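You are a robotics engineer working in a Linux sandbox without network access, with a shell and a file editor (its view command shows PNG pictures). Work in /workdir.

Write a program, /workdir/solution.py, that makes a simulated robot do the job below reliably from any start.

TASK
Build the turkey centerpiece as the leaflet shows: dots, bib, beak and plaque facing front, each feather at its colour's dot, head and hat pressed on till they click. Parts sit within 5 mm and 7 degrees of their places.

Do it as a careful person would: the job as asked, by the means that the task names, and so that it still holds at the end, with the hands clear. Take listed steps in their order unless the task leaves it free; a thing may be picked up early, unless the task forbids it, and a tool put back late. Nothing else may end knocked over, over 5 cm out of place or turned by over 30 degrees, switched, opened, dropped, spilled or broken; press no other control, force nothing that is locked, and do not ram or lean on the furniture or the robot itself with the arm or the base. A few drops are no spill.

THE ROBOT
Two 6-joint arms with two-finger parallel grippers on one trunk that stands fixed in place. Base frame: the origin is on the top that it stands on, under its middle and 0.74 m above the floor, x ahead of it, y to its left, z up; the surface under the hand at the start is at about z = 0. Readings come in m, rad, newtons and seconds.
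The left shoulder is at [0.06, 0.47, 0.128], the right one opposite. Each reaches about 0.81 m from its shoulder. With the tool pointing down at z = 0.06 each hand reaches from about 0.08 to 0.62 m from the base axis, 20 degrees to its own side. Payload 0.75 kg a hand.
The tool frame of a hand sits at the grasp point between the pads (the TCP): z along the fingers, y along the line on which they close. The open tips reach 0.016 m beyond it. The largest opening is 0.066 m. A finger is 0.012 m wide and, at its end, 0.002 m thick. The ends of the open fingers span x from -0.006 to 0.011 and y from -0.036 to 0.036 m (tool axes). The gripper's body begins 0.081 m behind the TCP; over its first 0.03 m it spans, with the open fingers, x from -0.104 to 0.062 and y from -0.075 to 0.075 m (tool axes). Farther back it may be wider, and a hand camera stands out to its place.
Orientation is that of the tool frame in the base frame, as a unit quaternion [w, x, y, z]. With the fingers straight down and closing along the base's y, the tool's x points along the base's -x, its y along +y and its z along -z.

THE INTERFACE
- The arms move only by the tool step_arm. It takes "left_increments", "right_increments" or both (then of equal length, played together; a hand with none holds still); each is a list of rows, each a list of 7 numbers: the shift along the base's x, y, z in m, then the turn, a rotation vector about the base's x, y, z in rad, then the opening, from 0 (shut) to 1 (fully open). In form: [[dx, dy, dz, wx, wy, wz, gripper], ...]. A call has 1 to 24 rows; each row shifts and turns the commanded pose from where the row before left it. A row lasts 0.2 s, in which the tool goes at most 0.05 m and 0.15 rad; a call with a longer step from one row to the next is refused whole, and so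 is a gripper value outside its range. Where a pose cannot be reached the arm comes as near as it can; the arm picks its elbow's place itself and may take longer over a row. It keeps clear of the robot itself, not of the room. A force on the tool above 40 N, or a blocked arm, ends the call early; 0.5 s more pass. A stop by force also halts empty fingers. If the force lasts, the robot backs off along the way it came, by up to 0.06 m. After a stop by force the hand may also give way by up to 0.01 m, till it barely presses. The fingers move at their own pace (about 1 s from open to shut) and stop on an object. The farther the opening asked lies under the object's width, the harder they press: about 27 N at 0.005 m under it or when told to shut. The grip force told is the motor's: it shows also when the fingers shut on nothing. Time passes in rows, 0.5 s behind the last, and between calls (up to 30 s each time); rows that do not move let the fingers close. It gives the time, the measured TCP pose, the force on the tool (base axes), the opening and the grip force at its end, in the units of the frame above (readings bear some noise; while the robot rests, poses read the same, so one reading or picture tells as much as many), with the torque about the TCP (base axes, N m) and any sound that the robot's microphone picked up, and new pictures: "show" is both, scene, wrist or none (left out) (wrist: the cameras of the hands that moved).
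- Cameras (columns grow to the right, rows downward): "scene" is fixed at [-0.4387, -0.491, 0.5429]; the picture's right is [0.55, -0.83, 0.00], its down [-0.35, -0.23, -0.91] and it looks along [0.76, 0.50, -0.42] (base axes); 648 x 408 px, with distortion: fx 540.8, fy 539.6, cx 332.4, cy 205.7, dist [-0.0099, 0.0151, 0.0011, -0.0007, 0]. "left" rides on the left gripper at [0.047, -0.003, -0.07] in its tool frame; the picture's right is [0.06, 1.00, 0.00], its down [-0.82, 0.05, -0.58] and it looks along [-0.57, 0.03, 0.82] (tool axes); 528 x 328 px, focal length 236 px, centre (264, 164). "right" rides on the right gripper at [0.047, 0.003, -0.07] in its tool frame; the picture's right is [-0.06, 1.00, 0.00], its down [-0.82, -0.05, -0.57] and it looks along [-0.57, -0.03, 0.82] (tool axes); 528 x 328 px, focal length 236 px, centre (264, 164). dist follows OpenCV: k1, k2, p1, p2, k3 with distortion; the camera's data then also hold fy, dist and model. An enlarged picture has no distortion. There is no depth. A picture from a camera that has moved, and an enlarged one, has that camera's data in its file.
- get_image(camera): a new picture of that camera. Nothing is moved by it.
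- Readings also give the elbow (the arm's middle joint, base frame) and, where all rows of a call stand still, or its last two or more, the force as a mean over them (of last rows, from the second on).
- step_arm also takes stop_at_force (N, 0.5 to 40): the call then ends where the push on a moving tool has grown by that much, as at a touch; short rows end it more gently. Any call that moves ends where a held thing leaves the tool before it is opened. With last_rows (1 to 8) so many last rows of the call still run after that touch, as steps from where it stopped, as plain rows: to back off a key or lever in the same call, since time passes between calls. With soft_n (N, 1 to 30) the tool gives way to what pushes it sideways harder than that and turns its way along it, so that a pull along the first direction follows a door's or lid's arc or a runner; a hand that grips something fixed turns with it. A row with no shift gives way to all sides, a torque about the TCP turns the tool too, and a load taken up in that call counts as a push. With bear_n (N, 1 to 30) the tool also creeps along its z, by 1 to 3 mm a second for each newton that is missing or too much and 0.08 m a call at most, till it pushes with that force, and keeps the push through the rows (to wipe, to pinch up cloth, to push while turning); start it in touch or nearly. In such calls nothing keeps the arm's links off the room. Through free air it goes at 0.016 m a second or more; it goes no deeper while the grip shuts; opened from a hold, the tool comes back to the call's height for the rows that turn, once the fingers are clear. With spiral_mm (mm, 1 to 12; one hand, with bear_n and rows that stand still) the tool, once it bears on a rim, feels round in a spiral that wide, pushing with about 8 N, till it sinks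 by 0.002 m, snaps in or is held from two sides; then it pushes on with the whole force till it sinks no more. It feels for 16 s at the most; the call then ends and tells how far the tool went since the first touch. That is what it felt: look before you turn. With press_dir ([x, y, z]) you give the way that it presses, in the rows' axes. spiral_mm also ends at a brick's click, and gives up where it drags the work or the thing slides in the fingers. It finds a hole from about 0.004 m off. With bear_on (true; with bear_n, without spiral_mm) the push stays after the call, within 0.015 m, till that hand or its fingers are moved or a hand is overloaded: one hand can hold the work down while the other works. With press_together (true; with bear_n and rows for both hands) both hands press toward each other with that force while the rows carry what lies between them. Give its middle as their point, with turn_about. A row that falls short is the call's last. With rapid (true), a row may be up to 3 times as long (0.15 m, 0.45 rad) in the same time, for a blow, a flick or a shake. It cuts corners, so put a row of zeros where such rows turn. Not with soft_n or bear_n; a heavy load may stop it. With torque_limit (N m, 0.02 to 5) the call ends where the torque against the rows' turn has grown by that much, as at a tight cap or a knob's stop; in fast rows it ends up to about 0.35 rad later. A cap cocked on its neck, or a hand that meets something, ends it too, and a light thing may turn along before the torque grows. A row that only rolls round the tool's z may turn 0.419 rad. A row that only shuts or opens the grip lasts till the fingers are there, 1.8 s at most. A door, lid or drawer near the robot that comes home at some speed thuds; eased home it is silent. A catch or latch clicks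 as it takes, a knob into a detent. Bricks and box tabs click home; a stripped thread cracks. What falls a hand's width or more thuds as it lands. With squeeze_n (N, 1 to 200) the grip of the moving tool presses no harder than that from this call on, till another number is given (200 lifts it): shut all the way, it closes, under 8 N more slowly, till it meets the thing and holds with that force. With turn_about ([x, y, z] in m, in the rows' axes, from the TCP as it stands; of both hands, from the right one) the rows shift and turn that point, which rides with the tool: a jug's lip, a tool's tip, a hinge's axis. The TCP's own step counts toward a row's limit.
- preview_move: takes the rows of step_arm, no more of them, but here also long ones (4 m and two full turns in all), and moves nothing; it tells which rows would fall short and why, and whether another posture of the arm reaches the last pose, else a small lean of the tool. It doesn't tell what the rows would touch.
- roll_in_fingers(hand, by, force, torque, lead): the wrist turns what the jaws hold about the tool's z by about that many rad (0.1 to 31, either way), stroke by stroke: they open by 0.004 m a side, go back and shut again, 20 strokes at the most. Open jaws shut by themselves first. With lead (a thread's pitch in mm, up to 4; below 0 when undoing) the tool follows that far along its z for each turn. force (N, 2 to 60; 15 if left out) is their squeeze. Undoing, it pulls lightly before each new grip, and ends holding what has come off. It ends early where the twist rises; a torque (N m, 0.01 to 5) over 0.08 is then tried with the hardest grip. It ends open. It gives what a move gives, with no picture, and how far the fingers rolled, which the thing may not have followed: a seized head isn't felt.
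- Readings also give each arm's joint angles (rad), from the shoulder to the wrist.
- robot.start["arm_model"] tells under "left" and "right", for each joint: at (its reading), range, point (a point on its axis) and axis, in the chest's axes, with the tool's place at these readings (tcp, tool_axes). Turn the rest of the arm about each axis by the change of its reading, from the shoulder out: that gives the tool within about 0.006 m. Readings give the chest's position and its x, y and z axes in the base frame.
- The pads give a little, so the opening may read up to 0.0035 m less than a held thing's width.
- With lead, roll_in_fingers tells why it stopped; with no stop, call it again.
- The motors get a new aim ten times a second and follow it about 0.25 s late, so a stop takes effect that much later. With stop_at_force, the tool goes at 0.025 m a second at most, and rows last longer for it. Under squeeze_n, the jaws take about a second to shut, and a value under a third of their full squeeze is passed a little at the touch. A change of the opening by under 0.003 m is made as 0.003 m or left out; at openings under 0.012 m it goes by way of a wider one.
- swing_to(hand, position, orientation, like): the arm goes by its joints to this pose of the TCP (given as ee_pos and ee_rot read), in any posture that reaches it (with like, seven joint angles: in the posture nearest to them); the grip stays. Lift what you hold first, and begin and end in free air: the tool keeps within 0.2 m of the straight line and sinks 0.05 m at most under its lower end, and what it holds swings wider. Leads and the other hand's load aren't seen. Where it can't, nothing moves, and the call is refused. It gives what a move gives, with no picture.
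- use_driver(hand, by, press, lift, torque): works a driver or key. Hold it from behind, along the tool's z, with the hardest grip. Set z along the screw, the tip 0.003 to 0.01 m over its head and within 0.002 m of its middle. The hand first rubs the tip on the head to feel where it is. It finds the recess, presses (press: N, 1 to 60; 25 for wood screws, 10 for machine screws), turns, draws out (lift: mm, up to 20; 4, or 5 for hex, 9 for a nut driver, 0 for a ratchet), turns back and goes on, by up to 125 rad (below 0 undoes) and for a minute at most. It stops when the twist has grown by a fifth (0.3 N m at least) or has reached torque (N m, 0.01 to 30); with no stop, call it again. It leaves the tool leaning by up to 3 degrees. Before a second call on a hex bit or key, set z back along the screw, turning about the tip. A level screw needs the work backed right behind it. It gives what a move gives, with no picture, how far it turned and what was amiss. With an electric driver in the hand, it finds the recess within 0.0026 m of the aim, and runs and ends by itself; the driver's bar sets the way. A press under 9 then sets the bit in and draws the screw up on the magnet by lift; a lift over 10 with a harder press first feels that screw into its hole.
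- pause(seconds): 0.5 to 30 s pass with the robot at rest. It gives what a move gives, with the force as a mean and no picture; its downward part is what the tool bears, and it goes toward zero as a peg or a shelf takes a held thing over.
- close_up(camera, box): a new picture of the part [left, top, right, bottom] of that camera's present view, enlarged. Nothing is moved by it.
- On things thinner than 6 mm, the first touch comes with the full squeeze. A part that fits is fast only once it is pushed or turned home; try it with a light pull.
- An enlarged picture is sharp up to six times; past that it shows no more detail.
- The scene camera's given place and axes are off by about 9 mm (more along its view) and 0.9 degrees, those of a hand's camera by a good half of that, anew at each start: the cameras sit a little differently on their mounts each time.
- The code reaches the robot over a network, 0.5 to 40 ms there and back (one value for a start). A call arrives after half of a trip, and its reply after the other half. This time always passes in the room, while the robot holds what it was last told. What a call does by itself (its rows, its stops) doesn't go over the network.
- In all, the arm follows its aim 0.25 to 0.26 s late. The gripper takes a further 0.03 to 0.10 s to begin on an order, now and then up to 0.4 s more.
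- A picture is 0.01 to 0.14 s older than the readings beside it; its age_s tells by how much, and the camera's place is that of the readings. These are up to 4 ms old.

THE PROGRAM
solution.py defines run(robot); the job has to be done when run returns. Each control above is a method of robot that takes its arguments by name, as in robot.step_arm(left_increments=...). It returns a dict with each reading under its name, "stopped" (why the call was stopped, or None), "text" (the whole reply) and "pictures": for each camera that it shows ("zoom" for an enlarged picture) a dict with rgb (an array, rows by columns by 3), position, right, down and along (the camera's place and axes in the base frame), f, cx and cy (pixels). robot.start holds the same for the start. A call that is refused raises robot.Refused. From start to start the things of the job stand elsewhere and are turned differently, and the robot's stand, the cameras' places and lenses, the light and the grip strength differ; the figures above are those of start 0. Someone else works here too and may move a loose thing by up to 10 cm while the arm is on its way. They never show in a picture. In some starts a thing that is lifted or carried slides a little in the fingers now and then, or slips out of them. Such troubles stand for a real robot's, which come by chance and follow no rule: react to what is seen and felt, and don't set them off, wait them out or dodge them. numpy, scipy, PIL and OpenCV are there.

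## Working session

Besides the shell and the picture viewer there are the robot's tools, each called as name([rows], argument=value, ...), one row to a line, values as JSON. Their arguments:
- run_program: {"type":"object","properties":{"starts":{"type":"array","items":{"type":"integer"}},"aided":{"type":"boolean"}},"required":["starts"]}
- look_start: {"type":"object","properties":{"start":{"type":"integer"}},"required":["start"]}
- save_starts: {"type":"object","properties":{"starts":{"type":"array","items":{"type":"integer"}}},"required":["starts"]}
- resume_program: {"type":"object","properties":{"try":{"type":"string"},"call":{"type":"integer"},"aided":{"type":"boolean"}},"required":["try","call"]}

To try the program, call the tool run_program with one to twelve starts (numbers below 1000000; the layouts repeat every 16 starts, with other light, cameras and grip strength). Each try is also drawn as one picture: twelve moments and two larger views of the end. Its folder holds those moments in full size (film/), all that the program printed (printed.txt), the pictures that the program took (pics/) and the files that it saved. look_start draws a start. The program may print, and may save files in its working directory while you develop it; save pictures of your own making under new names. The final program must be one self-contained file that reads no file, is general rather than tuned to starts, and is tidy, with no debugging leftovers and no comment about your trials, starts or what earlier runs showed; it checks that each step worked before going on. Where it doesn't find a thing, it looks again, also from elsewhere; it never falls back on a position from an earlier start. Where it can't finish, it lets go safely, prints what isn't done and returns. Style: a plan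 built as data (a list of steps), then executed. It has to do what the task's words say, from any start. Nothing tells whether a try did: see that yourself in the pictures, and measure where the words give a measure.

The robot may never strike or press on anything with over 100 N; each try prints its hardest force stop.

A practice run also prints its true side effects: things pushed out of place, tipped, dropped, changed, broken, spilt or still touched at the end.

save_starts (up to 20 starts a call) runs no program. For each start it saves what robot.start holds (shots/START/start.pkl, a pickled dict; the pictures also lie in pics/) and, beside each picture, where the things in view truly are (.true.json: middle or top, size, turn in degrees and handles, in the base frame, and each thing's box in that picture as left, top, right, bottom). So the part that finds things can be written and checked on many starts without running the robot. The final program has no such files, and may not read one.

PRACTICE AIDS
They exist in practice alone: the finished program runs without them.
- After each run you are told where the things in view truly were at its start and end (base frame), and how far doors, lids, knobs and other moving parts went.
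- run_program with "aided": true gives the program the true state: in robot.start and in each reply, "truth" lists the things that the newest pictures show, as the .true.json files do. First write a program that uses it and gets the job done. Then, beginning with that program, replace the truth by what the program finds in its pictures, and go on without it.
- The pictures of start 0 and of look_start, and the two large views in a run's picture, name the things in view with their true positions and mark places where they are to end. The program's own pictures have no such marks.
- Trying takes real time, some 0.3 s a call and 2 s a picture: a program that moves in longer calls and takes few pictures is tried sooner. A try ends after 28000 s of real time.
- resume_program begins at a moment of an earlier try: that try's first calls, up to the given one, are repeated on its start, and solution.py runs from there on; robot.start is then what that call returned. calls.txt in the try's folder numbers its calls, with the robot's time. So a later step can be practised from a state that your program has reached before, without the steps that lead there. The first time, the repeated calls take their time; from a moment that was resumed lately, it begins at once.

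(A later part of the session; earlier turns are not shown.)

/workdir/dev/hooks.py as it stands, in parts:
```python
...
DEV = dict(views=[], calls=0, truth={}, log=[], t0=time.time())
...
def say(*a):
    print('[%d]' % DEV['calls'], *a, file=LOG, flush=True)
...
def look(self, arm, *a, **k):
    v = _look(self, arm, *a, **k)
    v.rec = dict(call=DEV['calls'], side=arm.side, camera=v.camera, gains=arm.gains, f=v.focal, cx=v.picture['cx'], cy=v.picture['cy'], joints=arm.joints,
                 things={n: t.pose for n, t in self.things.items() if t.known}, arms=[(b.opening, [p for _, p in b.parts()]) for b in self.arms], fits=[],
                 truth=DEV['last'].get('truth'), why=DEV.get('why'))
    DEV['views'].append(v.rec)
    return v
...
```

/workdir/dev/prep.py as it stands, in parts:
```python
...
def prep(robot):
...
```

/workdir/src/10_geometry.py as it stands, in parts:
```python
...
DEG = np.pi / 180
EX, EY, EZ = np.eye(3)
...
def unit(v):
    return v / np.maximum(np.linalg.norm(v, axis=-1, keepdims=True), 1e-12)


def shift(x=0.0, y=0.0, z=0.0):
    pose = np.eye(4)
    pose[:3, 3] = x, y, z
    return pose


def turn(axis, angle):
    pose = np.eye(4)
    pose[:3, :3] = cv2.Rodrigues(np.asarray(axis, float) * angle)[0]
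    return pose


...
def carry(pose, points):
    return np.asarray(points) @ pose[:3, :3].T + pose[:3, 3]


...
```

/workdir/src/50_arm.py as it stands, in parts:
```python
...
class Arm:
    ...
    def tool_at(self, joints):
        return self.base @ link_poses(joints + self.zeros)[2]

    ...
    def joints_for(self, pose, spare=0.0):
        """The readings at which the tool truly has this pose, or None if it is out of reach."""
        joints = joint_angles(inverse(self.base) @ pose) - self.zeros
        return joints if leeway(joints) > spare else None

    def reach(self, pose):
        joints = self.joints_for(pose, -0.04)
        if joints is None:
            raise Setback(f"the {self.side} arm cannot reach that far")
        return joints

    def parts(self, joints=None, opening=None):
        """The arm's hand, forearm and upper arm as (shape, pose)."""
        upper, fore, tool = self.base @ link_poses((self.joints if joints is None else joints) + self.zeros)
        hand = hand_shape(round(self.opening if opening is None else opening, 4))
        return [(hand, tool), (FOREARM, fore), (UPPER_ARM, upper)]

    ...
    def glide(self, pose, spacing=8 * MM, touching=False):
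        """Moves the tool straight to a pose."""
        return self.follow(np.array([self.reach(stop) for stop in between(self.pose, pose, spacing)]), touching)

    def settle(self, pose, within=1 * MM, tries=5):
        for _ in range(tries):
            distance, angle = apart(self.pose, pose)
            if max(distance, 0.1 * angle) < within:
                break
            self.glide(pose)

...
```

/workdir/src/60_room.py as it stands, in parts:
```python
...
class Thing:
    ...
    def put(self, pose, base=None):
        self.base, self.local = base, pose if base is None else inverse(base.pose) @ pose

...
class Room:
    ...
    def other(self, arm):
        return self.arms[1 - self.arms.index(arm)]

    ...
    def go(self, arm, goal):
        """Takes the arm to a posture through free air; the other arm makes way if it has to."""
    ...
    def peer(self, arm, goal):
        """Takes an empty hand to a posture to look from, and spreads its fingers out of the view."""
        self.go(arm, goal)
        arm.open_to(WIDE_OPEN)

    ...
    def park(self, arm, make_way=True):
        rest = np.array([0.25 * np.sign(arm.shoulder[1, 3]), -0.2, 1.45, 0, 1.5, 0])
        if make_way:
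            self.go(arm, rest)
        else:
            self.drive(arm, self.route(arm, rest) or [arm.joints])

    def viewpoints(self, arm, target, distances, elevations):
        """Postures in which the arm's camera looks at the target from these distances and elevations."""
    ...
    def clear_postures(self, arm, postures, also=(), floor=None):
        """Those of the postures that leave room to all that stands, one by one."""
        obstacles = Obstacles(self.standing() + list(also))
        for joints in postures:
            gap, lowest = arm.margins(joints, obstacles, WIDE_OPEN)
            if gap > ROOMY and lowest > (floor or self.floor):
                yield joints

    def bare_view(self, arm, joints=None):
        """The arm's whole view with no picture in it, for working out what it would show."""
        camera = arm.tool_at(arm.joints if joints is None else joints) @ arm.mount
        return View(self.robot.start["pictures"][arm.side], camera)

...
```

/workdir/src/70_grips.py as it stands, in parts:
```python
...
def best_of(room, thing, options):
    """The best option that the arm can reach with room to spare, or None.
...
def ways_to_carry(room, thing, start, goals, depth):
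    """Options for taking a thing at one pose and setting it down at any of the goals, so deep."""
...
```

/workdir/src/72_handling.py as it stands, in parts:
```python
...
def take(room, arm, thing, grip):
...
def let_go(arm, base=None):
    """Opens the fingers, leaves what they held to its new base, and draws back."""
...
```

```bash
cd /workdir && cat src/62_calibration.py src/70_grips.py src/72_handling.py src/74_aligning.py
```

```text
# ---------------------------------------------------------------- learning how the readings err

def sighting(view, found, place, angle):
    """A fitted pose in its camera's frame, and the weights for a miss from it."""
    axes = np.kron(np.eye(2), view.camera[:3, :3].T)
    cov = axes @ found.cov @ axes.T + spread(place, angle)
    return inverse(view.camera) @ found.pose, np.linalg.cholesky(np.linalg.inv(cov)).T


def shaky(view, pose, place, angle):
    """Covariance of a thing's pose as seen by a camera whose own pose is only known so well."""
    arm = lever(pose[:3, 3] - view.camera[:3, 3])
    return arm @ spread(place, angle) @ arm.T


def adjust(room, sightings):
    """Sets both arms' flaws and the plinth's pose so as to explain the sightings best.
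    A sighting is (arm, posture, pose seen, weights): of the plinth, or without a posture of the fingers."""
    plinth = room.things["plinth"]
    guess = plinth.pose if plinth.known else np.eye(4)

    def misses(values):
        for arm, flaws in zip(room.arms, values[:-3].reshape(2, -1)):
            arm.set_flaws(flaws * FLAW_SIZES)
        pose = shift(*(guess[:2, 3] + values[-3:-1] * 0.01)) @ turn(EZ, heading(guess) + values[-1] * 0.03)
        if plinth.known:
            plinth.put(pose)
        rows = [values[:-3], values[-3:] * 0.01]
        for arm, joints, seen, weights in sightings:
            expected = inverse(arm.mount) if joints is None else inverse(arm.tool_at(joints) @ arm.mount) @ pose
            rows.append(weights @ offset(seen, expected))
        return np.concatenate(rows)

    first = np.r_[np.concatenate([arm.flaws / FLAW_SIZES for arm in room.arms]), 0, 0, 0]
    return misses(least_squares(misses, first, loss="soft_l1", f_scale=2.5, ftol=1e-3, diff_step=None).x)


def sight_fingers(room, arm):
    """Sightings of the arm's own fingertips, half shut and wide open."""
    sightings = []
    for opening in (WIDE_OPEN, 26 * MM):
        arm.open_to(opening)
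        shape = hand_shape(round(arm.opening, 4))
        view = room.look(arm, carry(arm.pose, shape.solids[0].points[:4] * [[[1, 1, 1]], [[1, -1, 1]]]).reshape(-1, 3), 45)
        found = fit(view, shape, arm.pose, shaky(view, arm.pose, 5 * MM, 0.5 * DEG), rounds=5)
        if found.support > 0.7:
            sightings.append((arm, None, *sighting(view, found, 0.4 * MM, 0.3 * DEG)))
    arm.open_to(WIDE_OPEN)
    return sightings


def varied(postures, first, count):
    """So many of the postures, as unlike as can be, in an order that makes the way short."""
    postures, chosen = np.array(postures), [first]
    for _ in range(count):
        chosen.append(postures[cdist(postures, chosen).min(1).argmax()])
    for k in range(1, count):
        chosen[k:] = sorted(chosen[k:], key=lambda joints: travel(chosen[k - 1], joints))
    return chosen[1:]


def sight_plinth(room, arm, sightings):
    """Adds sightings of the plinth from many postures of one arm, learning from each."""
    plinth, missed = room.things["plinth"], 0
    postures = room.viewpoints(arm, plinth.middle, (0.4, 0.47), (48, 62, 76))
    postures = room.clear_postures(arm, postures, room.other(arm).parts())
    for count, joints in enumerate(varied(list(postures), arm.joints, 8)):
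        room.go(arm, joints)
        rough = count - missed < 3
        view = room.look(arm, carry(plinth.pose, plinth.shape.points), 30 if rough else 12)
        found = room.sight(view, plinth, shaky(view, plinth.pose, 6 * MM, (2.5 if rough else 1.2) * DEG))
        if found.support > 0.7:
            sightings.append((arm, arm.joints, *sighting(view, found, 0.5 * MM, 0.1 * DEG)))
            adjust(room, sightings)
        else:
            missed += 1
        if missed > 2:
            plinth.forget()
            raise Setback("the plinth is no longer where it was seen")


# ---------------------------------------------------------------- where to hold a part

ALL_ROUND = range(0, 360, 15)
FACES = (90, 270)
FINGER_ROOM = 8 * MM


@dataclass
class Grip:
    """The tool's pose in a part's frame, the part's width there, and how much this hold is to be shunned."""
    pose: np.ndarray
    width: float
    fault: float

    @property
    def gape(self):
        return min(self.width + 2 * FINGER_ROOM, WIDE_OPEN)


def pinches(point, width, azimuths, lean, overlap, fault=0.0):
    """Grips that close level on a point, the fingers leaning by up to so many degrees
    and their tips reaching overlap beyond it. Lengths are in millimetres."""
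    grips = []
    for azimuth, angle in itertools.product(azimuths, range(-lean, lean + 1, 10)):
        across = bearing(azimuth * DEG, 0)
        along = carry(turn(across, angle * DEG), -EZ)
        pose = pointing(along, across, np.array(point) * MM) @ shift(-3 * MM, 0, (overlap - 16) * MM)
        grips.append(Grip(pose, width * MM, fault + (angle / 90) ** 2))
    return grips


GRIPS = {
    "plinth": pinches((0, 29.2, 27), 33.5, FACES, 0, 4) + pinches((0, -35, 27), 37, FACES, 0, 4, 0.3),
    "fan": pinches((0, 0, 62), 18.6, FACES, 40, 12),
    "feather": pinches((0, 0, 88), 7.1, FACES, 50, 12),
    "body": pinches((0, 0, 79), 19.2, ALL_ROUND, 50, 4),
    "head": pinches((0, 0, 16), 38, (0, 15, 30, 150, 165, 180, 195, 210, 330, 345), 50, 8),
    "hat": pinches((0, 0, 15), 25.3, ALL_ROUND, 50, 6),
    "plaque": [grip for x in (-45, -30, 0, 30, 45) for grip in pinches((x, 0, 27), 12, FACES, 50, 6, abs(x) / 150)],
}


def stand_off(tool):
    """Where the tool waits before it goes in, and after it has let go."""
    return shift(z=25 * MM) @ tool @ shift(z=-50 * MM)


def way_in(tool):
    return [stand_off(tool), tool @ shift(z=-22 * MM), tool]


def best_of(room, thing, options):
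    """The best option that the arm can reach with room to spare, or None.
    An option is (arm, grip, the tool poses that it takes, ...)."""
    obstacles, ranked, best = Obstacles(room.standing([thing])), [], (-np.inf, None)
    for option in options:
        arm, grip, tools = option[:3]
        postures = list(itertools.takewhile(lambda joints: joints is not None, (arm.joints_for(t, 0.03) for t in tools)))
        if len(postures) == len(tools):
            ranked.append((4 * min(0.25, *map(leeway, postures)) - grip.fault, postures, option))
    for merit, postures, option in sorted(ranked, key=lambda entry: -entry[0]):
        if merit + 1 <= best[0]:
            break
        gap = 12 * MM
        for joints in postures:
            if gap > 2.5 * MM:
                gap = min(gap, option[0].margins(joints, obstacles, option[1].gape)[0])
        if gap > 2.5 * MM and merit + gap / (12 * MM) > best[0]:
            best = merit + gap / (12 * MM), option
    return best[1]


def ways_to_carry(room, thing, start, goals, depth):
    """Options for taking a thing at one pose and setting it down at any of the goals, so deep."""
    for arm, grip in itertools.product(room.arms, GRIPS[thing.kind]):
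        taking = way_in(start @ grip.pose)
        if all(arm.joints_for(tool, 0.03) is not None for tool in taking):
            for goal in goals:
                above = goal @ shift(z=depth + 30 * MM) @ grip.pose
                yield arm, grip, [above, *way_in(goal @ grip.pose), *taking], goal


# ---------------------------------------------------------------- taking, moving and letting go

def recheck(room, arm, thing, doubt):
    """Corrects a standing thing's pose by a look from where the arm is."""
    tilt = (4 if thing.kind == "feather" else 0.4) * DEG
    view = room.look(arm, carry(thing.pose, thing.shape.points), 20)
    found = room.sight(view, thing, spread([doubt, doubt, 1 * MM], [tilt, tilt, 3 * DEG]))
    if found.support < 0.55:
        thing.forget()
        raise Setback(f"the {thing.name} is not where it was")
    thing.put(found.pose, thing.base)


def take(room, arm, thing, grip):
    arm.open_to(grip.gape)
    room.go(arm, arm.reach(stand_off(thing.pose @ grip.pose)))
    recheck(room, arm, thing, 4 * MM)
    arm.glide(way_in(thing.pose @ grip.pose)[1])
    recheck(room, arm, thing, 1.5 * MM)
    arm.settle(thing.pose @ grip.pose)
    arm.open_to(0)
    arm.held, arm.hold = thing, grip
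    thing.put(arm.pose @ inverse(grip.pose), arm)
    if not -5 * MM < arm.opening - grip.width < 2.5 * MM:
        raise Setback(f"the fingers did not close on the {thing.name}")


def let_go(arm, base=None):
    """Opens the fingers, leaves what they held to its new base, and draws back."""
    thing, arm.held = arm.held, None
    thing.put(thing.pose, base)
    arm.open_to(arm.hold.gape)
    for tool in way_in(arm.pose)[1::-1]:
        arm.glide(tool)


def level(pose):
    return shift(*pose[:2, 3]) @ turn(EZ, heading(pose))


def slide_path(room, thing, goal):
    """Poses along a clear way over the table from the thing's place to the goal, or None."""
    obstacles, start = Obstacles(room.standing([thing])), level(thing.pose)
    rim = thing.shape.skin[thing.shape.skin[:, 2] > 20 * MM]
    rim = rim[(abs(rim[:, :2]) > rim[:, :2].max(0) - 3 * MM).any(1)]
    ends = np.array([[*pose[:2, 3], heading(pose)] for pose in (start, goal)])
    ends[1, 2] = ends[0, 2] + offset(start, goal)[5]
    wanted = min(14 * MM, obstacles.gap(carry(start, rim)) - 1 * MM)
    for boldness in np.linspace(0, 1, 400):
        stops = np.array([ends[0], *ends + room.random.normal(size=(2, 3)) * [0.06, 0.06, 0.3] * boldness, ends[1]])
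        if boldness > 0.5 and room.random.random() < 0.5:
            stops[2:, 2] -= 2 * np.pi * np.sign(ends[1, 2] - ends[0, 2])
        path = [shift(x, y) @ turn(EZ, yaw) for a, b in zip(stops, stops[1:])
                for x, y, yaw in np.linspace(a, b, int(np.linalg.norm((b - a) * [1, 1, 0.13]) / (8 * MM)) + 2)[1:]]
        if all(obstacles.gap(carry(pose, rim)) > wanted for pose in room.random.permutation(path)):
            return path
    return None


def slide(room, thing, path):
    """Slides a thing along as much of the path as one hold allows."""
    obstacles = Obstacles(room.standing([thing]))

    def stretch(arm, grip):
        postures = []
        for tool in [stand_off(thing.pose @ grip.pose)] + [pose @ grip.pose for pose in path]:
            joints = arm.joints_for(tool, 0.06)
            if joints is None or arm.margins(joints, obstacles, grip.gape)[0] < 6 * MM:
                break
            if postures and abs(joints - postures[-1]).max() > 1 or arm.joints_for(stand_off(tool), 0.03) is None:
                break
            postures.append(joints)
        return postures[1:]

    holds = [(arm, grip, stretch(arm, grip)) for arm in room.arms for grip in GRIPS[thing.kind]]
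    arm, grip, postures = max(holds, key=lambda hold: len(hold[2]) - hold[1].fault)
    if not postures:
        raise Setback(f"no hand can slide the {thing.name}")
    room.park(room.other(arm))
    take(room, arm, thing, grip)
    arm.follow(np.array(postures), touching=True)
    let_go(arm)
    thing.put(level(thing.pose))
    return arm


# ---------------------------------------------------------------- lining a held part up with its place

def watch_posts(room, arm, base, hover, tools):
    """Two postures from which the other arm sees the held part at hover and its base, from different sides.
    They leave room for the working arm at the given tool poses."""
    watcher, thing = room.other(arm), arm.held
    spot = hover[:3, 3]
    working = [arm.parts(arm.reach(tool)) + [(thing.shape, tool @ thing.local)] for tool in tools]
    pair = [(thing.shape, hover), (base.shape, base.pose)]
    hiders = arm.parts(arm.reach(hover @ inverse(thing.local))) + room.standing([thing, base])
    marks = [carry(pose, shape.skin) for shape, pose in pair]
    marks = np.vstack([room.random.permutation(points[cdist(points, [spot])[:, 0] < 70 * MM])[:20] for points in marks])
    postures = room.viewpoints(watcher, spot, (0.22, 0.29), (22, 34, 46))
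    rated = []
    for joints in room.clear_postures(watcher, postures, itertools.chain(*working), 0.05):
        view = room.bare_view(watcher, joints)
        away = view.camera[:3, 3] - spot
        depth = trace(view, view.project(marks)[0], hiders + watcher.parts(joints, WIDE_OPEN)[:1])[0]
        shown = np.mean(depth > np.linalg.norm(marks - view.camera[:3, 3], axis=1))
        slant = 1 - abs(unit(away)[2] - 0.55) - 0.4 * (unit(away) @ hover[:3, 0]) ** 4
        ease = 1 + 0.3 * min(leeway(joints), 0.3) - 0.1 * travel(watcher.joints, joints)
        rated.append((joints, unit(away), shown ** 2 * slant * ease / np.sqrt(np.linalg.norm(away))))
    if not rated:
        raise Setback(f"the {watcher.side} arm finds no place to watch from")
    postures, ways, merits = map(np.array, zip(*rated))
    pairs = np.outer(merits, merits) * (0.1 + np.sqrt(np.maximum(1 - (ways @ ways.T) ** 2, 0)))
    chosen = sorted(np.unravel_index(pairs.argmax(), pairs.shape), key=lambda index: merits[index])
    return postures[chosen]


def compare(room, camera_arm, thing, base, cov):
    """Corrects the thing's pose, known to within cov, by a picture that shows it along with its base.
    Returns the new covariance, or None if the picture does not show both."""
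    near = carry(base.pose, base.shape.skin)
    near = near[cdist(near, [thing.pose[:3, 3]])[:, 0] < thing.shape.radius + 45 * MM]
    view = room.look(camera_arm, np.r_[carry(thing.pose, thing.shape.points), near])
    anchor = room.sight(view, base, shaky(view, base.pose, 1.5 * MM, 0.4 * DEG) + spread(1 * MM, 0.6 * DEG))
    if anchor.support < 0.35:
        return None
    seen_base, arm = anchor.pose @ inverse(base.pose), lever(thing.pose[:3, 3] - base.pose[:3, 3])
    sight_line = np.r_[thing.pose[:3, 3] - view.camera[:3, 3], 0, 0, 0]
    noise = arm @ anchor.cov @ arm.T + np.outer(sight_line, sight_line) * 0.006 ** 2
    found = room.sight(view, thing, 1.5 * (cov + noise) + spread(0.8 * MM, 0.6 * DEG), seen_base @ thing.pose)
    if found.support < 0.35:
        return None
    noise += found.cov
    gain = cov @ np.linalg.inv(cov + noise + spread(0.1 * MM, 0.15 * DEG))
    thing.put(nudge(thing.pose, gain @ offset(thing.pose, inverse(seen_base) @ found.pose)), thing.base)
    return cov - gain @ cov
```

```bash
cd /workdir && cat dev/hooks.py dev/prep.py dev/e7.py build.sh dev/fake.py
```

```text
# ======== dev hooks
import pickle, time
np.set_printoptions(precision=2, suppress=True, linewidth=220)
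DEV = dict(views=[], calls=0, truth={}, log=[], t0=time.time())
NAMES = {'turkey plinth':'plinth','tail fan':'fan','turkey body':'body','turkey head':'head','pilgrim hat':'hat','thanks plaque':'plaque','feather holder':'holder','turkey leaflet':'leaflet'}
LOG = open('dev.txt', 'w')
def say(*a):
    print('[%d]' % DEV['calls'], *a, file=LOG, flush=True)
def note_truth(r):
    for t in r.get('truth', []) or []:
        DEV['truth'][NAMES.get(t['name'], t['name'])] = t
class Spy:
    def __init__(s, robot):
        s.r = robot; s.start = robot.start; s.Refused = robot.Refused; note_truth(robot.start)
    def __getattr__(s, n):
        f = getattr(s.r, n)
        def call(**a):
            r = f(**a); DEV['calls'] += 1; DEV['last'] = r; note_truth(r)
            DEV['log'].append((n, a, {k: v for k, v in r.items() if k not in ('pictures', 'text')}))
            return r
        return call
def true_pose(name):
    t = DEV['truth'][name]
    P = shift(*t['centre'][:2], t['foot_top_z'][0]) @ turn(EZ, t['yaw'] * DEG)
    return P @ shift(y=5 * MM) if name == 'head' else P
_look = Room.look
def look(self, arm, *a, **k):
    v = _look(self, arm, *a, **k)
    v.rec = dict(call=DEV['calls'], side=arm.side, camera=v.camera, gains=arm.gains, f=v.focal, cx=v.picture['cx'], cy=v.picture['cy'], joints=arm.joints,
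                 things={n: t.pose for n, t in self.things.items() if t.known}, arms=[(b.opening, [p for _, p in b.parts()]) for b in self.arms], fits=[],
                 truth=DEV['last'].get('truth'), why=DEV.get('why'))
    DEV['views'].append(v.rec)
    return v
Room.look = look
_sight = Room.sight
def sight(self, view, thing, cov, pose=None):
    f = _sight(self, view, thing, cov, pose); p = thing.pose if pose is None else pose
    view.rec['fits'].append((thing.name, p, cov, f.pose, f.cov, f.support, f.count)); e = offset(p, f.pose)
    if not DEV.get('quiet'): say('   sight', thing.name, view.rec['side'], 'sup %.2f n %d' % (f.support, f.count), e[:3] / MM, e[3:] / DEG)
    return f
Room.sight = sight
def dump():
    pickle.dump(DEV['views'], open('views.pkl', 'wb')); pickle.dump((DEV['log'], DEV['truth']), open('log.pkl', 'wb'))
    say('cpu %.0f s, wall %.0f s' % (time.process_time(), time.time() - DEV['t0']))
def run(robot):
    try: run2(Spy(robot))
    except Setback as e: say('SETBACK', e); print('SETBACK', e)
    finally: dump()
# dev: calibration + poses from truth
def prep(robot):
    room=Room(robot);T=room.things;S=[]
    for arm in room.arms: room.rise(arm)
    for arm in room.arms:
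        side=np.sign(arm.shoulder[1,3])
        P=room.viewpoints(arm,np.array([.3,.15*side,0]),(.42,),(75,))
        room.go(arm,min(room.clear_postures(arm,P,room.other(arm).parts()),key=lambda q:travel(q,arm.joints)))
        room.look(arm);S+=sight_fingers(room,arm);room.park(arm)
    adjust(room,S)
    T['plinth'].put(true_pose('plinth'));DEV['quiet']=1
    for arm in room.arms:
        sight_plinth(room,arm,S);room.park(arm)
    r=adjust(room,S);say('rms',r[39:].reshape(-1,6).std(0));DEV['quiet']=0
    DEV['G']=G=T['plinth'].pose@inverse(true_pose('plinth'))
    for n,t in T.items():
        if n in DEV['truth'] and n!='plinth': t.put(G@true_pose(n))
    for c in COLOURS:
        t=T[c+' feather']
        if t.known: t.put(t.pose,T['holder'])
    room.floor=TALLEST_PART
    return room
def refind(room,thing):
    thing.put(DEV['G']@true_pose(thing.name));say('refind',thing.name)
def tr(n):
    t=DEV['truth'][n];return '%s c %s yaw %s tilt %s z %s'%(n,t['centre'],t['yaw'],t['tilt'],t['foot_top_z'])
JOBS=[('fan','plinth',shift(0,56*MM,21*MM),11*MM,1)]+[(c+' feather','fan',fan_spoke(c)@shift(z=43*MM),23*MM,2) for c in 'yellow green orange red purple teal pink'.split()]+[('body','plinth',shift(0,-2*MM,21*MM),11*MM,1),('head','body',shift(z=84*MM),7*MM,1),('hat','head',shift(z=35.7*MM),7*MM,24),('plaque','plinth',shift(0,-60*MM,21*MM),11*MM,1)]
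def set_plinth(room):
    T=room.things;pl=T['plinth'];ob=Obstacles(room.standing([pl]));sk=pl.shape.skin;sk=sk[sk[:,2]>.02]
    C=[(np.hypot(x-.31,y-.05)+abs(da)*.002,shift(x,y)@turn(EZ,np.arctan2(y-.47,x-.06)+(90+da)*DEG)) for x in np.arange(.22,.4,.01) for y in np.arange(-.1,.12,.01) for da in (-10,-5,0,5)]
    goal=next(P for c,P in sorted(C,key=lambda e:e[0]) if ob.gap(carry(P,sk))>.018)
    for k in range(4):
        e=offset(pl.pose,goal);say('plinth to go',e[:2]/MM,e[5]/DEG)
        if np.linalg.norm(e[:2])<16*MM and abs(e[5])<7*DEG: break
        path=slide_path(room,pl,goal);say('path',path and len(path))
        arm=slide(room,pl,path)
        P=list(room.clear_postures(arm,room.viewpoints(arm,pl.middle,(.36,),(60,75)),room.other(arm).parts()))
        room.peer(arm,min(P,key=lambda q:travel(q,arm.joints)))
        v=room.look(arm,carry(pl.pose,pl.shape.points),25);f=room.sight(v,pl,spread([8*MM,8*MM,.5*MM],np.array([.2,.2,6])*DEG));pl.put(level(f.pose));say(tr('plinth'))
class Job:
  def __init__(s,room,n,b,seat,d,sym):
    T=room.things;s.room=room;thing,base=s.thing,s.base=T[n],T[b];s.d=d
    o=best_of(room,thing,ways_to_carry(room,thing,thing.pose,[base.pose@seat@turn(EZ,k*2*np.pi/sym) for k in range(sym)],d))
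    arm,grip,tools,goal=o;s.arm=arm;w=s.w=room.other(arm);say('==',n,arm.side,'lean %.0f'%np.degrees(np.arccos(-grip.pose[2,2])))
    s.seat=inverse(base.pose)@goal
    room.park(w)
    take(room,arm,thing,grip);say('opening',arm.opening,'for',grip.width,DEV['last'][arm.side+'_grasp_force'])
    arm.glide(thing.pose@shift(z=(45 if 'feather' in n else 30)*MM)@grip.pose)
    s.posts=posts=watch_posts(room,arm,base,goal@shift(z=d+8*MM),tools[:4])
    room.go(arm,arm.reach(tools[0]));room.peer(w,posts[0])
    s.cov=spread([1.5*MM,1*MM,1.5*MM],np.array([1,2,1])*DEG,goal[:3,:3])
    s.cmp(w);s.move(d+12*MM);s.cmp(w);room.peer(w,posts[1]);s.cmp(w);s.cmp(arm)
  @property
  def goal(s): return s.base.pose@s.seat
  def move(s,z,off=(0,0),touching=False,spacing=8*MM):
    s.arm.glide(s.goal@shift(*off,z)@inverse(s.thing.local),spacing,touching);s.cov=s.cov+spread(.2*MM,.1*DEG)
  def cmp(s,a):
    p=s.thing.pose;c=compare(s.room,a,s.thing,s.base,s.cov)
    if c is None: say('  cmp failed',a.side);return
    s.cov=c;R=s.goal[:3,:3];e=offset(p,s.thing.pose);say('  cmp',a.side,e[:3]@R/MM,e[3:]@R/DEG,'sd',np.sqrt(np.diag(R.T@c[:3,:3]@R))/MM)
  def err(s):
    e=offset(s.goal,s.thing.pose);R=s.goal[:3,:3];return np.r_[e[:3]@R/MM,e[3:]@R/DEG]
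  def bear(s,rows,**o):
    arm=s.arm;R=s.goal[:3,:3]
    r=s.room.robot.step_arm(**{arm.side+'_increments':[[*map(float,R@np.array([x,y,0])*MM),0,0,0,0] for x,y in rows]},press_dir=list(map(float,-R[:,2])),**o);arm.read(r)
    arm.aim=arm.joints;arm.sag=np.zeros(6)
    return ' | '.join(l for l in r['text'].split('\n') if not l.startswith(('left_','right_','chest','t:')))[:400]
  def trials(s,n):
    rng=s.room.random;d=s.d
    for k in range(n):
        a=rng.uniform(0,6.28);off=np.array([np.cos(a),np.sin(a)])*rng.uniform(1,2.2)*MM;method=k%2
        s.move(d+8*MM,off);s.move(d+5*MM,off);s.move(d+2*MM,off);e0=s.err();t0=DEV['last']['t']
        if method==0: txt=s.bear([(0,0)]*2,bear_n=8,spiral_mm=6)
        else:
            txt=s.bear([(0,0)]*4,bear_n=3);say('    touch',s.err(),txt)
            for R in (3,4.5,6):
                if s.err()[2]<d/MM-3: break
                ang=np.linspace(0,4*np.pi,23);P=np.r_[[[0,0]],np.c_[np.cos(ang),np.sin(ang)]*R,[[0,0]]]
                txt=s.bear(np.diff(P,axis=0),bear_n=3);say('    wipe',R,s.err(),txt)
        e=s.err();say('  TRIAL',s.thing.kind,'spiral' if method==0 else 'wipe','from',e0[:3],'to',e,'IN' if e[2]<d/MM-3 else 'OUT','%.0fs'%(DEV['last']['t']-t0),txt,tr(s.base.name))
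        s.arm.glide(s.thing.pose@shift(z=(d+12*MM-e[2]*MM))@inverse(s.thing.local),4*MM,True);s.move(d+12*MM)
        s.cov=s.cov+spread(1*MM,1*DEG);s.cmp(s.w);s.cmp(s.arm)
  def finish(s):
    d=s.d
    for k in range(3):
        s.move(d+8*MM);s.move(d+5*MM);s.move(d+2*MM);s.move(d-6*MM,touching=True,spacing=3*MM);say('  plain',s.err())
        if s.err()[2]>d/MM-3: say(s.bear([(0,0)]*2,bear_n=8,spiral_mm=6),s.err())
        if s.err()[2]<d/MM-3: break
    s.arm.glide(s.thing.pose@shift(z=-s.err()[2]*MM-4*MM)@inverse(s.thing.local),3*MM,True);say('  down',s.err())
    let_go(s.arm,s.base);s.thing.put(s.goal,s.base);s.cov=spread(1*MM,2*DEG);s.cmp(s.w);say('  END',s.err(),tr(s.thing.name))
def run2(robot):
    room=prep(robot);set_plinth(room)
    for i in (0,1,5):
        j=Job(room,*JOBS[i]);j.trials(6);j.finish()
#!/bin/bash
# build.sh [dev files...]: solution.py = src + optional dev files
cd /workdir; cat src/*.py "$@" > solution.py; python3 -c "import ast;ast.parse(open('solution.py').read())"
# kinematic stand-in for the robot: catches crashes before a real try
import pickle,sys,os,json,glob,numpy as np
sys.path.insert(0,'/workdir/dev');import kin0
class Fake:
    class Refused(Exception): pass
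    def __init__(s,n):
        s.start=pickle.load(open(f'/workdir/shots/{n}/start.pkl','rb'));s.state=dict(s.start);s.g={}
        s.start['truth']=[t for f in glob.glob(f'/workdir/shots/{n}/pics/*.true.json') for t in json.load(open(f))['things']]
    def step_arm(s,**a):
        s.state["t"]=0
        for h in('left','right'):
            rows=a.get(h+'_increments')
            if rows is None: continue
            assert 0<len(rows)<=24
            R=kin0.qR(s.state[h+'_ee_rot']);p=np.array(s.state[h+'_ee_pos'])
            for r in rows:
                assert np.linalg.norm(r[:3])<=.05 and np.linalg.norm(r[3:6])<=.15 and 0<=r[6]<=1
                p=p+r[:3];R=kin0.Rv(r[3:6])@R
            s.state[h+'_ee_rot']=kin0.Rq(R);s.state[h+'_ee_pos']=list(p);s.state[h+'_opening']=.066*rows[-1][6] or max(0,s.state[h+'_opening']-.017) if rows[-1][6] or s.g.get(h) else s.state[h+'_opening'];s.g[h]=rows[-1][6]
        return dict(s.state)
    def get_image(s,camera): return dict(pictures=s.start['pictures'])
    def close_up(s,camera,box):
        assert 0<=box[0]<box[2]<=528 and 0<=box[1]<box[3]<=328,box
        return dict(pictures=dict(zoom=s.start['pictures'][camera]))
if __name__=='__main__':
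    os.makedirs('/tmp/fake',exist_ok=True);os.chdir('/tmp/fake');G={}
    exec(compile(open('/workdir/solution.py').read(),'solution.py','exec'),G)
    def fit(view,shape,pose,cov,others=(),rounds=4): return G['Fit'](pose,cov*.01,1.,100)
    G['fit']=fit;G['Room'].white_balance=lambda s,v:np.ones(3)
    G['run'](Fake(int(sys.argv[1])))
```

```bash
cd /workdir && cat dev/core.py dev/show.py dev/b5.py dev/shapefit.py | cut -c1-260; ls runs | tail -20; grep -n "==\|sight.*feather" runs/013_start*/dev.txt | head -30 | cut -c1-150
```

```text
# dev: loads the sources and offers drawing + data helpers
import sys,glob,pickle,json,os,time
for f in sorted(glob.glob('/workdir/src/*.py')): exec(compile(open(f).read(),f,'exec'))
from PIL import Image
np.set_printoptions(precision=2,suppress=True,linewidth=200)
NAMES = {'turkey plinth':'plinth','tail fan':'fan','turkey body':'body','turkey head':'head','pilgrim hat':'hat','thanks plaque':'plaque','feather holder':'holder','turkey leaflet':'leaflet'}
def draw(view,things,others=(),im=None,col=(0,255,0),scale=1):
    if im is None: im=cv2.resize(np.clip(view.rgb*255,0,255).astype(np.uint8),None,fx=scale,fy=scale,interpolation=cv2.INTER_CUBIC)
    for i,(s,p) in enumerate(things):
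        e=visible_edges(view,s,p,[t for j,t in enumerate(things) if j!=i]+list(others),250)
        if e is not None:
            for u in (e.pixels+.5)*scale-.5: cv2.circle(im,tuple(int(x) for x in np.round(u*16)),10,col,-1,cv2.LINE_AA,4)
    return im
def plain(view): return np.clip(view.rgb*255,0,255).astype(np.uint8)
def sheet(ims,out,cols=3,scale=.8,rot=True,labels=None):
    h=max(i.shape[0] for i in ims);w=max(i.shape[1] for i in ims);rows=(len(ims)+cols-1)//cols;M=np.zeros((h*rows,w*cols,3),np.uint8)
    for k,i in enumerate(ims):
        i=np.ascontiguousarray(i[::-1,::-1] if rot else i)
        if labels is not None: cv2.putText(i,str(labels[k]),(4,20),0,.7,(255,255,0),2)
        M[k//cols*h:k//cols*h+i.shape[0],k%cols*w:k%cols*w+i.shape[1]]=i
    Image.fromarray(M).resize((int(M.shape[1]*scale),int(M.shape[0]*scale)),Image.LANCZOS).save(out)
def load_views(run):
    recs=pickle.load(open(run+'/views.pkl','rb'))
    files=[f for f in sorted(glob.glob(run+'/pics/*.png'),key=lambda f:int(os.path.basename(f).split('_')[0])) if not os.path.basename(f).startswith('000_') and 'scene' not in f]
    assert len(files)>=len(recs),(len(files),len(recs))
    out=[]
    for r,f in zip(recs,files):
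        v=View(dict(rgb=np.array(Image.open(f).convert('RGB')),f=r['f'],cx=r['cx'],cy=r['cy']),r['camera'],r['gains']);v.rec=r;v.file=f;out.append(v)
    return out
def arm_parts(r):
    return [p for o,P in r['arms'] for p in zip((hand_shape(round(o,4)),FOREARM,UPPER_ARM),P)]+[(POLE,np.eye(4)),(ARM_BASE,shift(.06,.47)),(ARM_BASE,shift(.06,-.47))]
def all_shapes():
    return {"plinth": plinth_shape(), "holder": holder_shape(), "leaflet": leaflet_shape(),"fan": fan_shape(), "plaque": plaque_shape(), "body": body_shape(), "head": head_shape(),"hat": hat_shape(), **{f"{c} feather": feather_shape(c) for c in COLOURS}}
# show.py RUN calls [scale]: pictures with the prior (red) and fitted (green) edges
exec(open('/workdir/dev/core.py').read())
S=all_shapes();ims=[];lab=[]
for run,calls in zip(sys.argv[1::2],sys.argv[2::2]):
  V={v.rec['call']:v for v in load_views(run if '/' in run else 'runs/'+run)}
  for c in calls.split(','):
    raw=c.endswith('r');v=V[int(c.rstrip('r'))];im=plain(v);im=np.clip(im*(140/max(np.percentile(im,80),60)),0,255).astype(np.uint8)
    for n,p,cov,fp,fc,sup,cnt in ([] if raw else v.rec['fits'][-3:]):
        oth=arm_parts(v.rec)+[(S[m],P) for m,P in v.rec['things'].items() if m!=n]
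        im=draw(v,[(S[n],fp)],oth,im)
    ims.append(im);lab.append('%s %s '%(c,v.rec['side'][0])+' '.join('%.2f'%f[5] for f in v.rec['fits'][-3:]))
sheet(ims,'/workdir/pics/a.png',cols=3,scale=1,labels=lab)
exec(open('dev/shapefit.py').read())
S=all_shapes();L=pickle.load(open('dev/labels.pkl','rb'));obs={}
for run in sorted(glob.glob('runs/010_start*')):
    for v in load_views(run):
        if v.rec['why']!='close': continue
        P,res=L[v.file];w=v.rec['fits'][0][0]
        for n in ([w] if w!='holder' else [c+' feather' for c in COLOURS]):
            if n in res and res[n][1]>.5:
                f='feather' in n
                obs.setdefault('feather' if f else n,[]).append(dict(view=v,pose=P[n],cov=spread(np.array([2,2,.7])*MM,np.array([3,3,2])*DEG if f else np.array([.3,.3,1])*DEG),others=arm_parts(v.rec)+[(S[m],res[m][0]) for m in res if m!=n],arg=(n.split()[0],) 
shapefit(hat_shape,obs['hat'],fixed=[('brim',0)])
shapefit(head_shape,obs['head'],fixed=['radius'])
shapefit(body_shape,obs['body'])
shapefit(fan_shape,obs['fan'],fixed=['radius'])
shapefit(feather_shape,obs['feather'][::2],fixed=[('side',11)])
# fits the keyword dimensions of a shape builder to pictures
exec(open('/workdir/dev/core.py').read())
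import inspect
from scipy.spatial import cKDTree
def allv(S): return np.vstack([S.points]+[m.points for m in S.marks]+[np.array(c[:2]) for c in S.creases])
def params(build):
    return {k:np.array(p.default,float) for k,p in inspect.signature(build).parameters.items() if p.default is not p.empty}
def tup(a): return a.item() if a.ndim==0 else tuple(tup(x) for x in a)
def make(build,P,*a): return build(*a,**{k:tup(v) for k,v in P.items()})
def shapefit(build,obs,fixed=(),reach=(1.5,1,1,.7,.5,.5,.4),prior=2,minsup=.4):
    """obs: dict(view,pose,cov,others,arg); fixed: names or (name,flat index)"""
    P=params(build);P0={k:v.copy() for k,v in P.items()}
    keys=[(k,i) for k,v in P.items() for i in range(v.size) if k not in fixed and (k,i) not in fixed]
    for R in reach:
        H=np.eye(len(keys))/prior**2;g=np.array([P0[k].flat[i]-P[k].flat[i] for k,i in keys])/prior**2;sup=[];rms=[];cache={}
        for o in obs:
            a=o.get('arg',())
            if a not in cache:
                S=make(build,P,*a);V=allv(S);dV=[]
                for k,i in keys:
                    Q={kk:vv.copy() for kk,vv in P.items()};Q[k].flat[i]+=.05;dV.append((allv(make(build,Q,*a))-V)/.05)
                cache[a]=S,cKDTree(V),np.array(dV)
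            S,tree,dV=cache[a];v=o['view'];r=fit(v,S,o['pose'],o['cov'],o['others'],5);o['fit']=r;o['shape']=S;sup.append(r.support)
            if r.support<minsup: continue
            e=visible_edges(v,S,r.pose,o['others'],900);J=edge_motion(v,e,r.pose)
            scale=v.focal/np.linalg.norm(e.points-v.camera[:3,3],axis=1).mean();RR=max(3,R*MM*scale*1.5)
            ac=np.linspace(-RR,RR,61);ev=edge_evidence(v,e,ac)*np.exp(-.5*(ac/(RR/2))**2);w=ev.max(1);t=(ev**4*ac).sum(1)/((ev**4).sum(1)+1e-12)
            seg=edge_segments(v,S,r.pose);A=np.array([s[0] for s in seg]);B=np.array([s[1] for s in seg]);X=carry(inverse(r.pose),e.points)
            u=np.clip(((X[:,None]-A)*(B-A)).sum(2)/((B-A)**2).sum(1).clip(1e-14),0,1);d=np.linalg.norm(A+u[...,None]*(B-A)-X[:,None],axis=2);j=d.argmin(1);u=u[np.arange(len(j)),j]
            ia,ib=tree.query(A[j])[1],tree.query(B[j])[1]
            dX=(dV[:,ia]*(1-u)[:,None]+dV[:,ib]*u[:,None])@r.pose[:3,:3].T;K=(dX*J[:,:3]).sum(2).T
            rms.append(np.sqrt((w*t*t).sum()/w.sum()));w=w*min(1,200/len(w))/np.hypot(.6,.1*MM*scale)**2;pri=np.linalg.inv(o['cov'])
            Hp=(J.T*w)@J+pri;Hk=(K.T*w)@J;gp=(J.T*w)@t-pri@offset(o['pose'],r.pose)
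            H+=(K.T*w)@K-Hk@np.linalg.solve(Hp,Hk.T);g+=(K.T*w)@t-Hk@np.linalg.solve(Hp,gp)
        for (k,i),x in zip(keys,np.linalg.solve(H,g)): P[k].flat[i]+=x
    print(build.__name__,'support',np.array(sup)[:16],'rms %.2f'%np.mean(rms));sd={k:np.zeros(v.shape) for k,v in P.items()}
    for (k,i),s in zip(keys,np.sqrt(np.diag(np.linalg.inv(H)))): sd[k].flat[i]=s
    for k in P: print('  ',k,tup(P[k].round(2)),'sd',sd[k].ravel())
    return P
009_start0
010_start0
010_start1
010_start2
010_start3
010_start4
010_start5
010_start6
010_start7
011_start0
011_start3
011_start5
011_start8
012_start16
012_start17
012_start18
013_start0
013_start14
013_start5
013_start8
runs/013_start0/dev.txt:9:[82] == fan right lean 20
runs/013_start0/dev.txt:85:[174] == yellow feather left lean 0
runs/013_start0/dev.txt:86:[180]    sight yellow feather left sup 0.91 n 293 [-0.95  2.86  0.97] [ 0.55 -0.75  1.13]
runs/013_start0/dev.txt:87:[182]    sight yellow feather left sup 0.92 n 307 [-1.71  0.29  3.77] [-1.61  1.37 -0.91]
runs/013_start0/dev.txt:92:[195]    sight yellow feather right sup 0.80 n 333 [ 4.31  6.71 -3.22] [ 0.12 -3.21 -0.95]
runs/013_start0/dev.txt:97:[200]    sight yellow feather left sup 0.56 n 315 [-0.58 -1.91  0.3 ] [ 0.71  0.02 -0.73]
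runs/013_start0/dev.txt:103:[209]    sight yellow feather left sup 0.56 n 344 [-1.64 -2.67  4.41] [-0.83  0.7  -0.58]
runs/013_start0/dev.txt:113:[220]    sight yellow feather left sup 0.63 n 345 [-6.75 -2.49  3.27] [-0.7   3.41 -0.19]
runs/013_start0/dev.txt:119:[228]    sight yellow feather left sup 0.67 n 345 [-1.71 -1.32  2.89] [-0.62  0.65 -0.02]
runs/013_start0/dev.txt:129:[239]    sight yellow feather left sup 0.66 n 346 [0.02 0.1  2.6 ] [-0.1   0.37 -0.32]
runs/013_start0/dev.txt:135:[247]    sight yellow feather left sup 0.63 n 346 [3.58 0.53 3.22] [-0.57 -1.15  0.47]
runs/013_start0/dev.txt:145:[258]    sight yellow feather left sup 0.63 n 349 [-3.59 -1.24  3.01] [-0.07  1.41 -0.41]
runs/013_start0/dev.txt:152:[267] == purple feather left lean 50
runs/013_start0/dev.txt:153:[271]    sight purple feather left sup 0.80 n 163 [-3.97 -3.38  3.57] [ 0.85 -0.36 -0.08]
runs/013_start0/dev.txt:154:[273]    sight purple feather left sup 0.85 n 230 [ 0.05  0.01 -2.63] [-0.01  0.12  0.49]
runs/013_start14/dev.txt:9:[87] == fan right lean 20
runs/013_start14/dev.txt:75:[169] == yellow feather left lean 0
runs/013_start14/dev.txt:76:[175]    sight yellow feather left sup 0.86 n 291 [0.97 0.38 0.56] [ 0.79  0.62 -1.04]
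runs/013_start14/dev.txt:77:[177]    sight yellow feather left sup 0.90 n 307 [-0.36 -0.71  0.72] [-0.8  -0.04 -0.55]
runs/013_start14/dev.txt:80:[190]    sight yellow feather right sup 0.86 n 320 [-0.33 -1.33 -2.31] [-0.59 -3.21 -0.14]
runs/013_start14/dev.txt:83:[192]    sight yellow feather right sup 0.86 n 322 [ 0.16  0.49 -1.23] [ 0.28 -1.29 -0.07]
runs/013_start14/dev.txt:86:[195]    sight yellow feather right sup 0.68 n 292 [5.1  0.91 1.37] [0.8  2.02 0.32]
runs/013_start14/dev.txt:129:[257] == purple feather left lean 40
runs/013_start14/dev.txt:130:[262]    sight purple feather left sup 0.85 n 300 [ 1.88 -1.22  0.45] [-0.47  0.19  0.81]
runs/013_start14/dev.txt:131:[264]    sight purple feather left sup 0.81 n 308 [-0.04  1.02  4.99] [ 1.66  0.15 -1.13]
runs/013_start5/dev.txt:15:[107] == fan right lean 20
runs/013_start5/dev.txt:85:[197] == yellow feather left lean 0
runs/013_start5/dev.txt:86:[202]    sight yellow feather left sup 0.92 n 292 [-0.45  1.38  0.61] [ 1.09  0.47 -1.07]
runs/013_start5/dev.txt:87:[204]    sight yellow feather left sup 0.85 n 309 [ 0.42 -0.33  0.46] [ 0.11 -0.4  -0.6 ]
runs/013_start5/dev.txt:115:[247]    sight yellow feather left sup 0.69 n 273 [5.7  1.15 3.73] [-1.01 -3.05  3.86]
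```

```bash
cd /workdir && cat > dev/e9.py <<'E'
def run2(robot):
    room=prep(robot);T=room.things;DEV['quiet']=1
    for n in ('head','hat','yellow feather','body','plaque','fan'):
      try:
        thing=T[n];home=thing.pose;base=thing.base
        o=best_of(room,thing,ways_to_carry(room,thing,home,[home],0.03));arm,grip=o[:2];w=room.other(arm);room.park(w)
        take(room,arm,thing,grip);home=thing.pose;arm.glide(shift(z=.05)@arm.pose)
        side=np.sign(arm.shoulder[1,3])
        C=[arm.joints_for(shift(.33,.03*side,.2)@turn(EZ,a*DEG)@turn(ax,b*DEG)@grip.pose,.1) for a in range(0,360,30) for b in (-40,40) for ax in (EX,EY)]
        C=[q for q in C if q is not None];done=0
        for q in sorted(C,key=lambda q:-((arm.tool_at(q)@thing.local)[1,2]*side)):
            P=arm.tool_at(q)@thing.local
            V=list(room.clear_postures(w,room.viewpoints(w,P[:3,3],(.15,.19),(-10,0,10,25)),arm.parts(q)+[(thing.shape,P)],.06))
            if not V: continue
            c=[unit(room.bare_view(w,j).camera[:3,3]-P[:3,3])@-P[:3,2] for j in V]
            if max(c)<.5: continue
            room.go(arm,q)
            for want in (.8,.05):
                room.peer(w,V[np.argmin(abs(np.array(c)-want))])
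                pts=thing.shape.skin;pts=pts[pts[:,2]<.02];
                if n in('fan','plaque'): pts=pts[pts[:,0]>.025]
                room.look(w,carry(thing.pose,pts),15);say(n,want)
            break
        room.park(w);room.go(arm,arm.reach(shift(z=.05)@home@grip.pose));arm.settle(shift(z=.03)@home@grip.pose);arm.glide(home@grip.pose,touching=True);let_go(arm,base);thing.put(home,base)
      except Setback as e: say(n,e);raise
E
./build.sh dev/hooks.py dev/prep.py dev/e9.py && timeout 500 python3 dev/fake.py 0; tail -20 /tmp/fake/dev.txt
```

```text
[68] rms [0. 0. 0. 0. 0. 0.]
[81] head 0.8
[84] head 0.05
[104] hat 0.8
[108] hat 0.05
[131] yellow feather 0.8
[134] yellow feather 0.05
[159] body 0.8
[162] body 0.05
[185] plaque 0.8
[189] plaque 0.05
[211] fan 0.8
[214] fan 0.05
[222] cpu 7 s, wall 6 s
```

run_program(starts=[0], aided=true)

```text
start 0: the program ran to its end; ended at 666 s after 263 calls; force stops 0; side effects: none; picture: runs/014_start0/film.png
truly, at the start (base frame, m): turkey plinth middle [0.206, 0.073, 0.016], turned 35.0 degrees; tail fan middle [0.428, -0.274, 0.041], turned -85.0 degrees; purple feather middle [0.451, 0.388, 0.066], turned -106.0 degrees; red feather middle [0.356, 0.384, 0.066], turned -106.0 degrees; orange feather middle [0.391, 0.503, 0.066], turned -106.0 degrees; yellow feather middle [0.434, 0.329, 0.066], turned -106.0 degrees; green feather middle [0.339, 0.324, 0.066], turned -106.0 degrees; teal feather middle [0.469, 0.448, 0.066], turned -106.0 degrees; pink feather middle [0.373, 0.443, 0.066], turned -106.0 degrees; turkey body middle [0.488, -0.025, 0.045], turned -89.0 degrees; thanks plaque middle [0.203, -0.305, 0.018], turned 108.0 degrees; turkey head middle [0.321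, -0.241, 0.021], turned -143.0 degrees; pilgrim hat middle [0.455, -0.403, 0.014], turned 169.0 degrees; feather holder middle [0.408, 0.401, 0.013], turned -106.0 degrees; turkey leaflet middle [0.682, 0.276, 0.133], turned -99.0 degrees
truly, at the end (base frame, m): turkey plinth middle [0.206, 0.073, 0.016], turned 35.0 degrees; tail fan middle [0.426, -0.275, 0.041], turned -86.0 degrees; purple feather middle [0.451, 0.388, 0.066], turned -106.0 degrees; red feather middle [0.356, 0.384, 0.066], turned -106.0 degrees; orange feather middle [0.391, 0.503, 0.066], turned -106.0 degrees; yellow feather middle [0.432, 0.328, 0.066], turned -106.0 degrees; green feather middle [0.338, 0.324, 0.066], turned -106.0 degrees; teal feather middle [0.468, 0.448, 0.066], turned -106.0 degrees; pink feather middle [0.373, 0.443, 0.066], turned -106.0 degrees; turkey body middle [0.487, -0.029, 0.045], turned -88.0 degrees; thanks plaque middle [0.202, -0.305, 0.018], turned 108.0 degrees; turkey head middle [0.318, -0.243, 0.021], turned -143.0 degrees; pilgrim hat middle [0.456, -0.403, 0.014], turned 169.0 degrees; red tempera bottle middle [0.755, -0.31, 0.071], turned 0.0 degrees; yellow tempera bottle middle [0.735, -0.4, 0.071], turned 0.0 degrees; feather holder middle [0.408, 0.401, 0.013], turned -106.0 degrees
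```

```bash
cd /workdir && cat runs/014_start0/dev.txt | cut -c1-100; C=$(grep -E "^\[[0-9]+\] .* 0\.(8|05)$" runs/014_start0/dev.txt | sed -E 's/^\[([0-9]+)\].*/\1r/' | paste -sd,); python3 dev/show.py 014_start0 $C
```

```text
[64] rms [0.72 0.92 0.9  0.63 0.35 0.37]
[83] head 0.8
[87] head 0.05
[115] hat 0.8
[118] hat 0.05
[149] yellow feather 0.8
[152] yellow feather 0.05
[182] body 0.8
[185] body 0.05
[217] plaque 0.8
[221] plaque 0.05
[247] fan 0.8
[250] fan 0.05
[263] cpu 12 s, wall 439 s
```

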